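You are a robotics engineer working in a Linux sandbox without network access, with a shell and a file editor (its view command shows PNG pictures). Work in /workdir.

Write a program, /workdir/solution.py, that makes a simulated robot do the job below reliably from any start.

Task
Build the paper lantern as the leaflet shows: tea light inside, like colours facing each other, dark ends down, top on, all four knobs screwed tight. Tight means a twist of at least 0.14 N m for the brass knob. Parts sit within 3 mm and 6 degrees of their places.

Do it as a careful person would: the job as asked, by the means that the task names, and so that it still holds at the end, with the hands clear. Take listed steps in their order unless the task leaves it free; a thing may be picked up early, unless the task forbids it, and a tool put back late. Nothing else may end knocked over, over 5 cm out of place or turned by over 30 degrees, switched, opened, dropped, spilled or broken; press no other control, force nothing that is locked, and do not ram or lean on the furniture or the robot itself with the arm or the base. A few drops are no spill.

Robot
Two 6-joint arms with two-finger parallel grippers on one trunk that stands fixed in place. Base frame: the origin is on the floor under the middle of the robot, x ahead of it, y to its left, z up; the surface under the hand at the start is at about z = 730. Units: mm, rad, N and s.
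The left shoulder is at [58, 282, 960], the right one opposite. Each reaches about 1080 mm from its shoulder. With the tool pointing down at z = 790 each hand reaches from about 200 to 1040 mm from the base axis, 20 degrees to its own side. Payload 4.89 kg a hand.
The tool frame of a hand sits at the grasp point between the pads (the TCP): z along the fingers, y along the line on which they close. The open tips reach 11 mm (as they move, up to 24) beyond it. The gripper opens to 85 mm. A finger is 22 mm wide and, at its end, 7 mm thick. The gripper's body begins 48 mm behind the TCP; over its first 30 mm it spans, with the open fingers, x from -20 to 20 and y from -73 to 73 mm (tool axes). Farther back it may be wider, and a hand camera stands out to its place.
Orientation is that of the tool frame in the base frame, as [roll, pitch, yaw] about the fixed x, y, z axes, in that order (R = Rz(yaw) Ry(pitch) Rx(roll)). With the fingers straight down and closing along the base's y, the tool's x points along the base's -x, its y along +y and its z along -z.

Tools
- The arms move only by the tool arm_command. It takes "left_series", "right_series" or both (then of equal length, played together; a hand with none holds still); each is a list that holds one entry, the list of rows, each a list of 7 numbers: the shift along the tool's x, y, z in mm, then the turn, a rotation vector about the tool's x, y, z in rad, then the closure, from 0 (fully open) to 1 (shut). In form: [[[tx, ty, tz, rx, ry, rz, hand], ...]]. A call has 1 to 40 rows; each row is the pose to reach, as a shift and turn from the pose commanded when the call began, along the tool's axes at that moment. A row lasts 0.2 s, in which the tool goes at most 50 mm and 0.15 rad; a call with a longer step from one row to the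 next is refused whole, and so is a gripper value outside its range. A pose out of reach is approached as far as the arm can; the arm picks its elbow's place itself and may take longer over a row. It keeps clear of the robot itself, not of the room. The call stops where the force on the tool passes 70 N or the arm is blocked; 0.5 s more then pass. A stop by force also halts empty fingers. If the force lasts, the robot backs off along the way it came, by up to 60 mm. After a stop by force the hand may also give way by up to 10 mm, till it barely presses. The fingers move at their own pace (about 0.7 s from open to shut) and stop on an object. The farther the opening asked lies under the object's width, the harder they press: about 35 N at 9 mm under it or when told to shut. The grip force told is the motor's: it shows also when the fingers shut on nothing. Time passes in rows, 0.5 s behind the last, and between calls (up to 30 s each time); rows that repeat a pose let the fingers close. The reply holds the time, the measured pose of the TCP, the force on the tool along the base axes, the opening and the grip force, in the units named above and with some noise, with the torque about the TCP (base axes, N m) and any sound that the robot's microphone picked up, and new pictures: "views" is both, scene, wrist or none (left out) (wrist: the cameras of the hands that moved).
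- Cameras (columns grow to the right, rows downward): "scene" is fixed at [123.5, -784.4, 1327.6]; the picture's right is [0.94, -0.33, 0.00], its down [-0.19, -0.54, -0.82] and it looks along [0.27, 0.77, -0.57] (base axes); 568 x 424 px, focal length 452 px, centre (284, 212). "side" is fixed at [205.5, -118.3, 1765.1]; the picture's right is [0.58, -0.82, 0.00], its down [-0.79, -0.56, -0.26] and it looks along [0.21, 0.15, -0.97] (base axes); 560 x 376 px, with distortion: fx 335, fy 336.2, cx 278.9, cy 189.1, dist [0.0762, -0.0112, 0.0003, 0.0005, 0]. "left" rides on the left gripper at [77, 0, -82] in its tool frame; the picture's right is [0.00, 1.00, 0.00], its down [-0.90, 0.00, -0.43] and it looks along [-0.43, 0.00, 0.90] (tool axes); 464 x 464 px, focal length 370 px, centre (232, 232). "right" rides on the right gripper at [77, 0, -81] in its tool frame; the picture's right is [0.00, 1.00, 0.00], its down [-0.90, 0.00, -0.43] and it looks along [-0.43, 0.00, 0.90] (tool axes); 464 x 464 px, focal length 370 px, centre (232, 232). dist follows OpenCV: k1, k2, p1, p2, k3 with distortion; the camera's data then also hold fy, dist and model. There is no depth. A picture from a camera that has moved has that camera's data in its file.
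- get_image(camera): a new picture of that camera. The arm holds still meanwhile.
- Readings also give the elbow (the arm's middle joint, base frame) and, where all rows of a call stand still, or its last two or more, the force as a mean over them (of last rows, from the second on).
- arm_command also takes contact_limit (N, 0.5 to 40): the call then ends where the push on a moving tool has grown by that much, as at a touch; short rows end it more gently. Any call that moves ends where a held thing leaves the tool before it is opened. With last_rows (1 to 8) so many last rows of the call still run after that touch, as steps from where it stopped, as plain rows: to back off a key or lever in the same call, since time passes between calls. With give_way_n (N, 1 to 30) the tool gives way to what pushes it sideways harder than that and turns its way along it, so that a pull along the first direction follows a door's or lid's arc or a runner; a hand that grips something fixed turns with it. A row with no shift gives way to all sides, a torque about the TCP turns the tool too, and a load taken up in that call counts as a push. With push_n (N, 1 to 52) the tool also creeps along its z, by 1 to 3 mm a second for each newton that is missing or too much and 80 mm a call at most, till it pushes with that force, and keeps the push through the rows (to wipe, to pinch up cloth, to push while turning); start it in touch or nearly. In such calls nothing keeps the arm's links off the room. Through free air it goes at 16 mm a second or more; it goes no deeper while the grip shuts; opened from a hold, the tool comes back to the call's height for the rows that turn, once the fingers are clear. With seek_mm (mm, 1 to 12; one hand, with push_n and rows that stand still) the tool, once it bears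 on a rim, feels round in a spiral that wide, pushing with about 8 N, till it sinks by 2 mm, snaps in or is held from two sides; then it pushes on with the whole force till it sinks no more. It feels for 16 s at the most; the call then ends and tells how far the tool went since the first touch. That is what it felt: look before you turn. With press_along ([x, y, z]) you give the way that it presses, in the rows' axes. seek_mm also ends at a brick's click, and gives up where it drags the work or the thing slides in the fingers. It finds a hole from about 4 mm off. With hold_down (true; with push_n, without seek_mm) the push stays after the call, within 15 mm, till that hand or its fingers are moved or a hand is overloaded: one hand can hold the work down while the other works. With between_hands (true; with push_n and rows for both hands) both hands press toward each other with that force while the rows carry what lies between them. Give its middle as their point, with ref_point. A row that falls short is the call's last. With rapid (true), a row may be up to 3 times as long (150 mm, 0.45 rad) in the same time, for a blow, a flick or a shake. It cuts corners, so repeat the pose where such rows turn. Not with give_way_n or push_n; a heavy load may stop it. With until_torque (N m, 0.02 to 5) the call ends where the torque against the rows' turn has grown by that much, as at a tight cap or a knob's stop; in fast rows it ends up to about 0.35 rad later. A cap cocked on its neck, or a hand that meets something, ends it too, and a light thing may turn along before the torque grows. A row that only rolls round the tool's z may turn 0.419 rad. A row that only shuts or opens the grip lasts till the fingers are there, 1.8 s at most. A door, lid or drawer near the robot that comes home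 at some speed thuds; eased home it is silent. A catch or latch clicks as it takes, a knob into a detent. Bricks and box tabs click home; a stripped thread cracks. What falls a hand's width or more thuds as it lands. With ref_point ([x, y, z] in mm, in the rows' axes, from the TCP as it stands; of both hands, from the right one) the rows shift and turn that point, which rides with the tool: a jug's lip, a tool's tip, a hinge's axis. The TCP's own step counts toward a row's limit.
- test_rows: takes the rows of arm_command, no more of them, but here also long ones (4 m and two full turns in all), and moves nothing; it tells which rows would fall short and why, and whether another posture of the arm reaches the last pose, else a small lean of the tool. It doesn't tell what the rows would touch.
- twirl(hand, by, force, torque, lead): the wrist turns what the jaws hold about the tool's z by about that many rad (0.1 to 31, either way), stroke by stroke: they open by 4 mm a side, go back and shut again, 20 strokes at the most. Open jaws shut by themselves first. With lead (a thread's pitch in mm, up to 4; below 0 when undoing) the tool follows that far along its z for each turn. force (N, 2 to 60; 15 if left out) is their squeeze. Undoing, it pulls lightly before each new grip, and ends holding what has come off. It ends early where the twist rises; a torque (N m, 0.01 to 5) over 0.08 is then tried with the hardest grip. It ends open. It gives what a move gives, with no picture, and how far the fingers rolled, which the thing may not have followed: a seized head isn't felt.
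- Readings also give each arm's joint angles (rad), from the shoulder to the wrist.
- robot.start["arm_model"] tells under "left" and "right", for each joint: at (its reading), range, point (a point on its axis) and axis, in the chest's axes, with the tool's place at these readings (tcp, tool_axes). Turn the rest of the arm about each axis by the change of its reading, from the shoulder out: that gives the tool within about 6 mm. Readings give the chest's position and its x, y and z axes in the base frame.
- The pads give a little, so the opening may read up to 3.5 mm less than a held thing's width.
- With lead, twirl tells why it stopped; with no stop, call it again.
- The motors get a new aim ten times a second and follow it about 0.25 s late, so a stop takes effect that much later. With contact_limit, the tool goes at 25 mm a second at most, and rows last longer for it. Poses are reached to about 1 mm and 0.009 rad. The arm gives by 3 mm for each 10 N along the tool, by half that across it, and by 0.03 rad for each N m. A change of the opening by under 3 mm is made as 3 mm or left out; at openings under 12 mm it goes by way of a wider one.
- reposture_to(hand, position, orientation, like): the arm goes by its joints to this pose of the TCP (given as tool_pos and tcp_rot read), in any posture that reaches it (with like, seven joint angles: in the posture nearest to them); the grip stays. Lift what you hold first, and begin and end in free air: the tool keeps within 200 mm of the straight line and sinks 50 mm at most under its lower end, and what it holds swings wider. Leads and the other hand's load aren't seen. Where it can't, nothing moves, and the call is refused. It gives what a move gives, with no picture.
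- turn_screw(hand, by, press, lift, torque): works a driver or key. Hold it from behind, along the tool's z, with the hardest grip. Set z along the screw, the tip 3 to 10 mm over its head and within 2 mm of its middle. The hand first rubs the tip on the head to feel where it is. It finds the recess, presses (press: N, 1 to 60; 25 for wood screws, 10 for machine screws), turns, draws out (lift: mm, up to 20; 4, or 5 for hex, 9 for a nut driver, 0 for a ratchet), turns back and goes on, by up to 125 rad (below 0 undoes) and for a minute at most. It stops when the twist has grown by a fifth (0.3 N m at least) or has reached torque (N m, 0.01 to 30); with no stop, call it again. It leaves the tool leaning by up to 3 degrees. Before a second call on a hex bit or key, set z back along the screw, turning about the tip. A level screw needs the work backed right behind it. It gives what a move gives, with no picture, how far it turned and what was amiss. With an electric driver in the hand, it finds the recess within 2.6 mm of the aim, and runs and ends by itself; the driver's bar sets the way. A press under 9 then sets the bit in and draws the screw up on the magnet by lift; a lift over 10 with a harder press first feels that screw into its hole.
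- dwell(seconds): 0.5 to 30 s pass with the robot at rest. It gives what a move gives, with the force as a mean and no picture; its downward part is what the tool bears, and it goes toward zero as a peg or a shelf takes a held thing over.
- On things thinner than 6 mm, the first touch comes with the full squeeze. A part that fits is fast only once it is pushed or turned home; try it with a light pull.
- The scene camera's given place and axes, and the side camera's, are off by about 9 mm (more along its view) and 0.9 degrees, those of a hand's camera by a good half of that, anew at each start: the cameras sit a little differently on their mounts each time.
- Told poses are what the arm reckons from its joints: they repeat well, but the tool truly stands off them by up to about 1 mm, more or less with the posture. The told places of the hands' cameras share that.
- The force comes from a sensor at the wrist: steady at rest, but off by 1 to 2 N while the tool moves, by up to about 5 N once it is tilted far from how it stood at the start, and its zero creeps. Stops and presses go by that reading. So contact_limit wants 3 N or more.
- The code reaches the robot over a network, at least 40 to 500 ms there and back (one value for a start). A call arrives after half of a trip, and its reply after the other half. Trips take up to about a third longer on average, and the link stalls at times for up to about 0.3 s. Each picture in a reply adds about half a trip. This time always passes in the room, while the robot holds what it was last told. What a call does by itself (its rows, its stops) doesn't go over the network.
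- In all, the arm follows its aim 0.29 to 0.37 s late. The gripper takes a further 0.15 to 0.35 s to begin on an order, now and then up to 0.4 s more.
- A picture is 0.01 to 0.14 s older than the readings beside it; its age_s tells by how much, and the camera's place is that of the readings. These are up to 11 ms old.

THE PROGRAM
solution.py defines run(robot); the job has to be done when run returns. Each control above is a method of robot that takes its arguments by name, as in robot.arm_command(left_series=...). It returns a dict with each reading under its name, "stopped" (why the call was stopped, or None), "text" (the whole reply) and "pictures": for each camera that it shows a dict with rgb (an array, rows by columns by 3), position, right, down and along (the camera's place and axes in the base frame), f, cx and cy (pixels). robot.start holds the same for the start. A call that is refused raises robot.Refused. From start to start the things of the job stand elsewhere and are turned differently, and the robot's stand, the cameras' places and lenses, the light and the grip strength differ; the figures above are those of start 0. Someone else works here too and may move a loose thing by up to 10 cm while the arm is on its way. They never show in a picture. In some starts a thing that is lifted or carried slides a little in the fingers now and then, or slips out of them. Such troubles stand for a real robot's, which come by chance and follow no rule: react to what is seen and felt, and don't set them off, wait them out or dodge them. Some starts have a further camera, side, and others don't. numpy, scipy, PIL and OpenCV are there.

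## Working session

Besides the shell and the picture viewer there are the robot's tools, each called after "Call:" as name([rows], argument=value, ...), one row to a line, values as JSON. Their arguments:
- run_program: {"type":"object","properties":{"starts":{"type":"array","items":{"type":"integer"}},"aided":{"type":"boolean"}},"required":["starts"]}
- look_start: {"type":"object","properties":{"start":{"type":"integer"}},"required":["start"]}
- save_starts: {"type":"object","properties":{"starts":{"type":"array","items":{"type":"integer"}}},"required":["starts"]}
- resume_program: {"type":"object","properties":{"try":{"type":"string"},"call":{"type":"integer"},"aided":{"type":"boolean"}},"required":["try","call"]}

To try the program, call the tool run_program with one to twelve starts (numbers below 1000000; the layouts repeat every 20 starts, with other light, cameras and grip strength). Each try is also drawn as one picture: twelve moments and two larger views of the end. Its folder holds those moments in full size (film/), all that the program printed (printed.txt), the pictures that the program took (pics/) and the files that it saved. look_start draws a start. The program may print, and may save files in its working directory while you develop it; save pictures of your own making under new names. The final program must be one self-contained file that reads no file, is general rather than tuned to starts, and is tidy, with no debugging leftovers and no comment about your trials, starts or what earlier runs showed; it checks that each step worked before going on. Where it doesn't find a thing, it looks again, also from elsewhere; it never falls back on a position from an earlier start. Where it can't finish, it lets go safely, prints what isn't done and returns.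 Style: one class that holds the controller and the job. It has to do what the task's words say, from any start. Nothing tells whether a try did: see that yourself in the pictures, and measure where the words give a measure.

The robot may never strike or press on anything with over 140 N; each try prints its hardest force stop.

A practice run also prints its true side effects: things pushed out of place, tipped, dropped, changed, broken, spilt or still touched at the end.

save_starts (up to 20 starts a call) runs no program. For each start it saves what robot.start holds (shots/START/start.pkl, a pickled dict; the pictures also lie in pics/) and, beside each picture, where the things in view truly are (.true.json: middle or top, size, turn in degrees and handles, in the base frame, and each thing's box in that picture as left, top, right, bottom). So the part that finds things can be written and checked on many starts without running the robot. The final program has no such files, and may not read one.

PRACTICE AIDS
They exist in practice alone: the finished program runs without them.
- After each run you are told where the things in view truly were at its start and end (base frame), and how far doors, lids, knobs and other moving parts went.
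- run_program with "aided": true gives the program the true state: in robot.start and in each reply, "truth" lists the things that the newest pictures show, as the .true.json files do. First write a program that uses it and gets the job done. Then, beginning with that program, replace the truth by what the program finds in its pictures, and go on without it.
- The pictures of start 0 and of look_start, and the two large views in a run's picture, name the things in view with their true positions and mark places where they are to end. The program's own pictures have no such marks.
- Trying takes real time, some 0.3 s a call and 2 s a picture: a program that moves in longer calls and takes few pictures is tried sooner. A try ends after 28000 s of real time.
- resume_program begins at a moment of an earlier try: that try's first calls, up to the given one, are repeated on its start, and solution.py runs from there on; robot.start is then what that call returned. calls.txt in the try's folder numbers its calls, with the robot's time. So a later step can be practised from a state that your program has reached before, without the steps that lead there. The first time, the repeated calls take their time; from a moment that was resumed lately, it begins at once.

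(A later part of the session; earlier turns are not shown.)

View /workdir/end056.png

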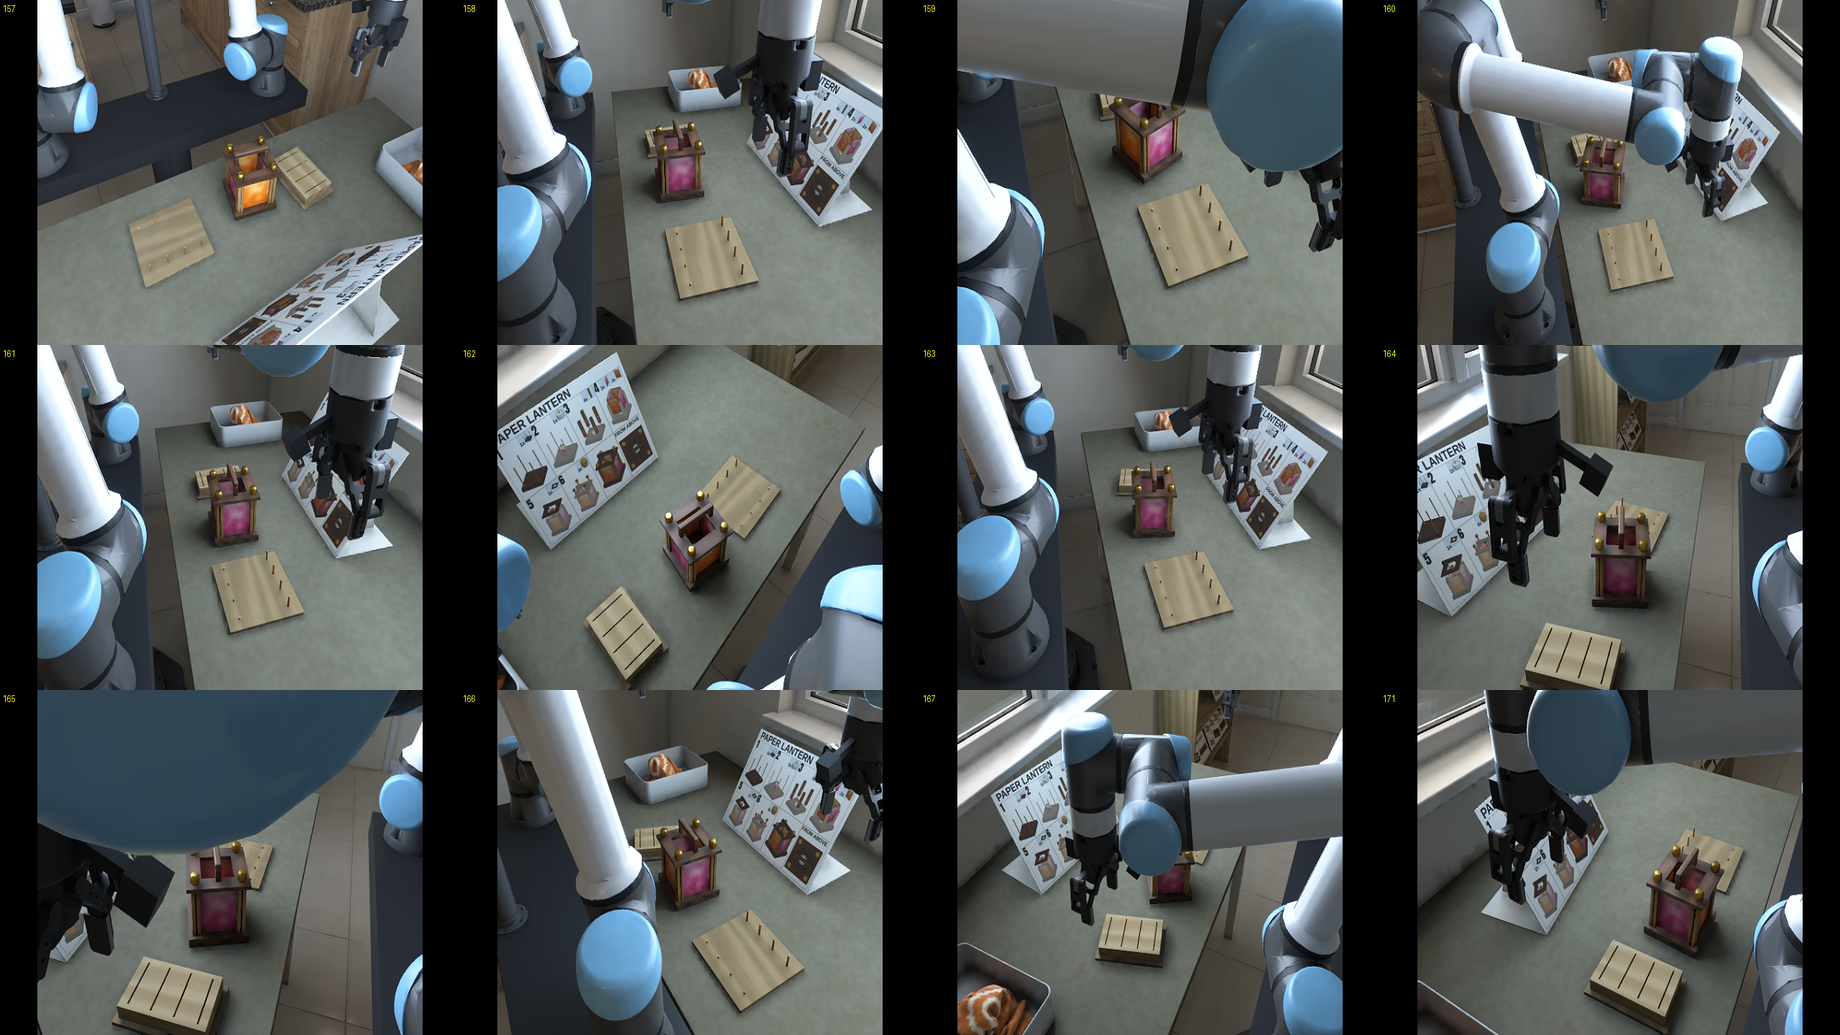

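```bash
cd /workdir && sed -n 1925,2102p solution.py
```

```text
            grooves.append(apply(post, (-np.sign(x) * 7.4, 0, POST_HEIGHT)))
        across = grooves[0] - grooves[1]
        return upright(*np.mean(grooves, axis=0)[:2], self.arm.table + WALL_HEIGHT, np.arctan2(across[1], across[0]))

    def enter_grooves(self, step, shot):
        """Lowers a panel into its grooves, one corner first, so that each corner can be felt in by itself."""
        mouth, best, lowest = self.groove_mouth(step, shot), np.zeros(3), np.inf

        def panel(offsets, z):
            first, second, along = offsets
            return mouth @ upright(along, (first + second) / 2, z, (first - second) / PANEL_SPANS[1])

        for nudge in [np.zeros(3), *(size * way for size in (0.6, -0.6, 1.2, -1.2) for way in np.diag((1, 1, 2.5)))]:
            height = self.lower(panel(best + nudge, 0) @ spin(y=0.045), 6, 3)
            if height < -4.5:
                ends = apply(inverse(mouth) @ self.tool() @ self.held.frame, [(44, 0, 0), (-44, 0, 0)])
                offsets = (*ends[:, 1], best[2] + nudge[2])
                self.feel(self.tool_for(panel(offsets, -18)), 5)
                if self.height_over(mouth) < -12:
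                    return panel(offsets, BASE_HEIGHT - WALL_HEIGHT)
            if height < lowest - 2:
                best, lowest = best + nudge, height
            self.drive(shift(z=11) @ self.arm.aim, step=3)
        return None

    def slide_home(self, seat):
        """Slides the held part down until it bears on something, and lets go."""
        for limit in (5, 7):
            if self.height_over(seat) > self.SLIDE + 2:
                self.feel(self.tool_for(shift(z=self.SLIDE) @ seat), limit, step=4)
        if self.height_over(seat) > 2 * self.SLIDE:
            raise Trouble(f"the {self.held.part.name} is stuck on its way down")
        for limit in (4, 7):
            if self.height_over(seat) > self.SEATED:
                self.feel(at_height(self.arm.aim, self.tool_for(seat)[2, 3] - 5), limit)
        self.release()

    def screw_tight(self):
        """Turns a knob until the twist rises, and once more to see that it stays. If it has slid in the
        fingers, they take it deeper after the first turn. Fingers that keep slipping are asked for less."""
        slid = self.held.frame[2, 3] - KNOB.grip
        self.let_go()
        for turn, torque in [(6.5, self.TIGHT), *[(31, self.TIGHT)] * 3, *[(31, self.TIGHT_ENOUGH)] * 5]:
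            self.reply = self.robot.twirl(hand=self.arm.hand, by=turn, lead=THREAD_PITCH, torque=torque)
            self.arm.aim = self.tool()
            if "rose to the torque" in (self.reply["stopped"] or "") and abs(self.reply["fingers rolled"]) < 1:
                return self.release()
            if slid > 1.5:
                self.feel(self.arm.aim @ shift(z=slid), 4)
                slid = 0
        raise Trouble("the knob doesn't come tight")

    def enter(self, step):
        """Brings the held part to where it only has to go straight down. Gives its seat."""
        for radius in (0, 1.2, 2.2):
            shot = self.line_up(step)
            if step.part is LIGHT:
                seat = self.seat_of(step)
                self.lower(seat, -8, 4)
            else:
                seat = self.enter_grooves(step, shot) if step.part is PANEL else self.enter_rods(step, radius)
            if seat is not None:
                return seat
        self.held.direct = False
        raise Trouble(f"the {step.part.name} doesn't go in")

    def sight_seat(self, step):
        """How high the step's part stands over its seat; None if it isn't there, or sits askew."""
        part, seat = step.part, self.seat_of(step)
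        head, yaw = apply(seat, (0, 0, part.height)), yaw_of(seat)
        self.arm.closure = 0.0
        height = max(head[2] - self.arm.table, ROD_HEIGHT) + 140
        shots = [self.look(head, height, turn, 0) for turn in (yaw, yaw - np.sign(yaw) * 1.3)]
        self.sight_lantern(shots[0])
        tilt, screens = 0.02 * (part is TOP), self.lantern_solids()
        spread = [0.6, 0.6, 2, tilt, tilt, 0.1 * (part.period > 0)]
        starts = [*(shift(y=y) for y in (0, -1, 1)), *(shift(z=z) for z in np.arange(4, min(part.height, 60), 4))]
        fits = [fit(shots, head_of(part), self.seat_of(step) @ start, spread, 3.5, screens) for start in starts]
        heights = np.array([result.frame[2, 3] for result in fits]) - seat[2, 3]
        scores = np.array([result.support for result in fits]) + 0.07 * (np.abs(heights) < self.SEATED)
        best = scores.argmax()
        level = fits[best].frame[2, 2] > np.cos(0.02)
        return heights[best] if level and scores[best] > (0.5 if part is KNOB else 0.62) else None

    def resume(self, step, height):
        """Takes hold of a part that stands high over its seat."""
        frame = shift(z=height) @ self.seat_of(step)
        tool = frame @ shift(z=step.part.grip) @ spin(y=np.pi)
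        self.arm.closure = 1 - (step.part.width + SPARE) / FULL_OPENING
        self.travel(tool @ shift(z=-self.HOVER))
        self.take_hold(step.part, Record(frame=frame, tool=tool, direct=True))

    # ---------------------------------------------------------------------------------- the job

    def back_off(self):
        """Lifts the hand straight out of the work; an empty hand opens first."""
        height = self.crossing_height(self.arm.aim, self.arm.aim)
        if self.arm.aim[2, 3] < height:
            if not self.held:
                self.grip(min(self.opening() + 12, FULL_OPENING))
            self.drive(at_height(self.arm.aim, height), step=6)

    def persist(self, action, *arguments):
        for remaining in reversed(range(self.TRIES)):
            try:
                return action(*arguments)
            except Trouble as trouble:
                print(f"{trouble}; {'trying again' if remaining else 'giving up'}")
                with suppress(Trouble):
                    self.back_off()
                if not remaining:
                    raise

    def carry_out(self, step):
        """One try at a step. A part that an earlier try left over its seat is taken up there."""
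        self.use(step.hand)
        height = self.sight_seat(step) if step.begun and not self.held else None
        if height is None:
            try:
                self.fetch(step)
            except OutOfReach:
                step.hand = OTHER_HAND[step.hand]
                raise
            step.begun = True
            seat = self.enter(step)
        elif height > self.SEATED or step.part is KNOB:
            self.resume(step, height)
            seat = self.seat_of(step)
        if self.held:
            self.screw_tight() if step.part is KNOB else self.slide_home(seat)
            height = self.sight_seat(step)
        if height is None or height > self.SEATED:
            raise Trouble(f"the {step.part.name} isn't down on its seat")
        self.lost, self.tried_grasps = None, []
        self.built.append((step.part, step.seat))

    def put_back(self, part):
        """Slides the rack or the holder back if it was shoved aside for a fallen part."""
        self.use("left" if part is RACK else "right")
        self.things = [thing for thing in self.things if thing.part in (RACK, HOLDER)]
        for thing, _ in product(self.known(part), range(3)):
            self.refresh(self.look_around(thing.frame[:3, 3], 380, 2))
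            way = (self.homes[part] - thing.frame)[:3, 3]
            turn = wrap(yaw_of(self.homes[part]) - yaw_of(thing.frame), np.pi)
            if length(way) < 30 and abs(turn) < 0.3:
                return
            self.slide(thing, np.array([shift(*(thing.frame[:3, 3] + share * way)) @ spin(z=share * turn)
                                        @ shift(*-thing.frame[:3, 3]) for share in np.linspace(0, 1, 12)]))
        print(f"The {part.name} couldn't be put back.")

    def build(self):
        steps = leaflet()
        try:
            self.use("left")
            for action in (self.calibrate, self.read_rack, self.note_bounds):
                self.persist(action)
            self.use("right")
            for action in (self.calibrate, self.take_stock):
                self.persist(action)
            while steps:
                self.persist(self.carry_out, steps[0])
                steps.pop(0)
            print("The lantern is built.")
            for part in self.homes:
                with suppress(Trouble):
                    self.put_back(part)
        except Trouble:
            print("Not done:", ", ".join(step.part.name for step in steps))
            if self.held:
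                with suppress(Trouble):
                    self.set_down()
                    self.release()
        with suppress(Trouble):
            self.park()


def run(robot):
    LanternBuilder(robot).build()
```

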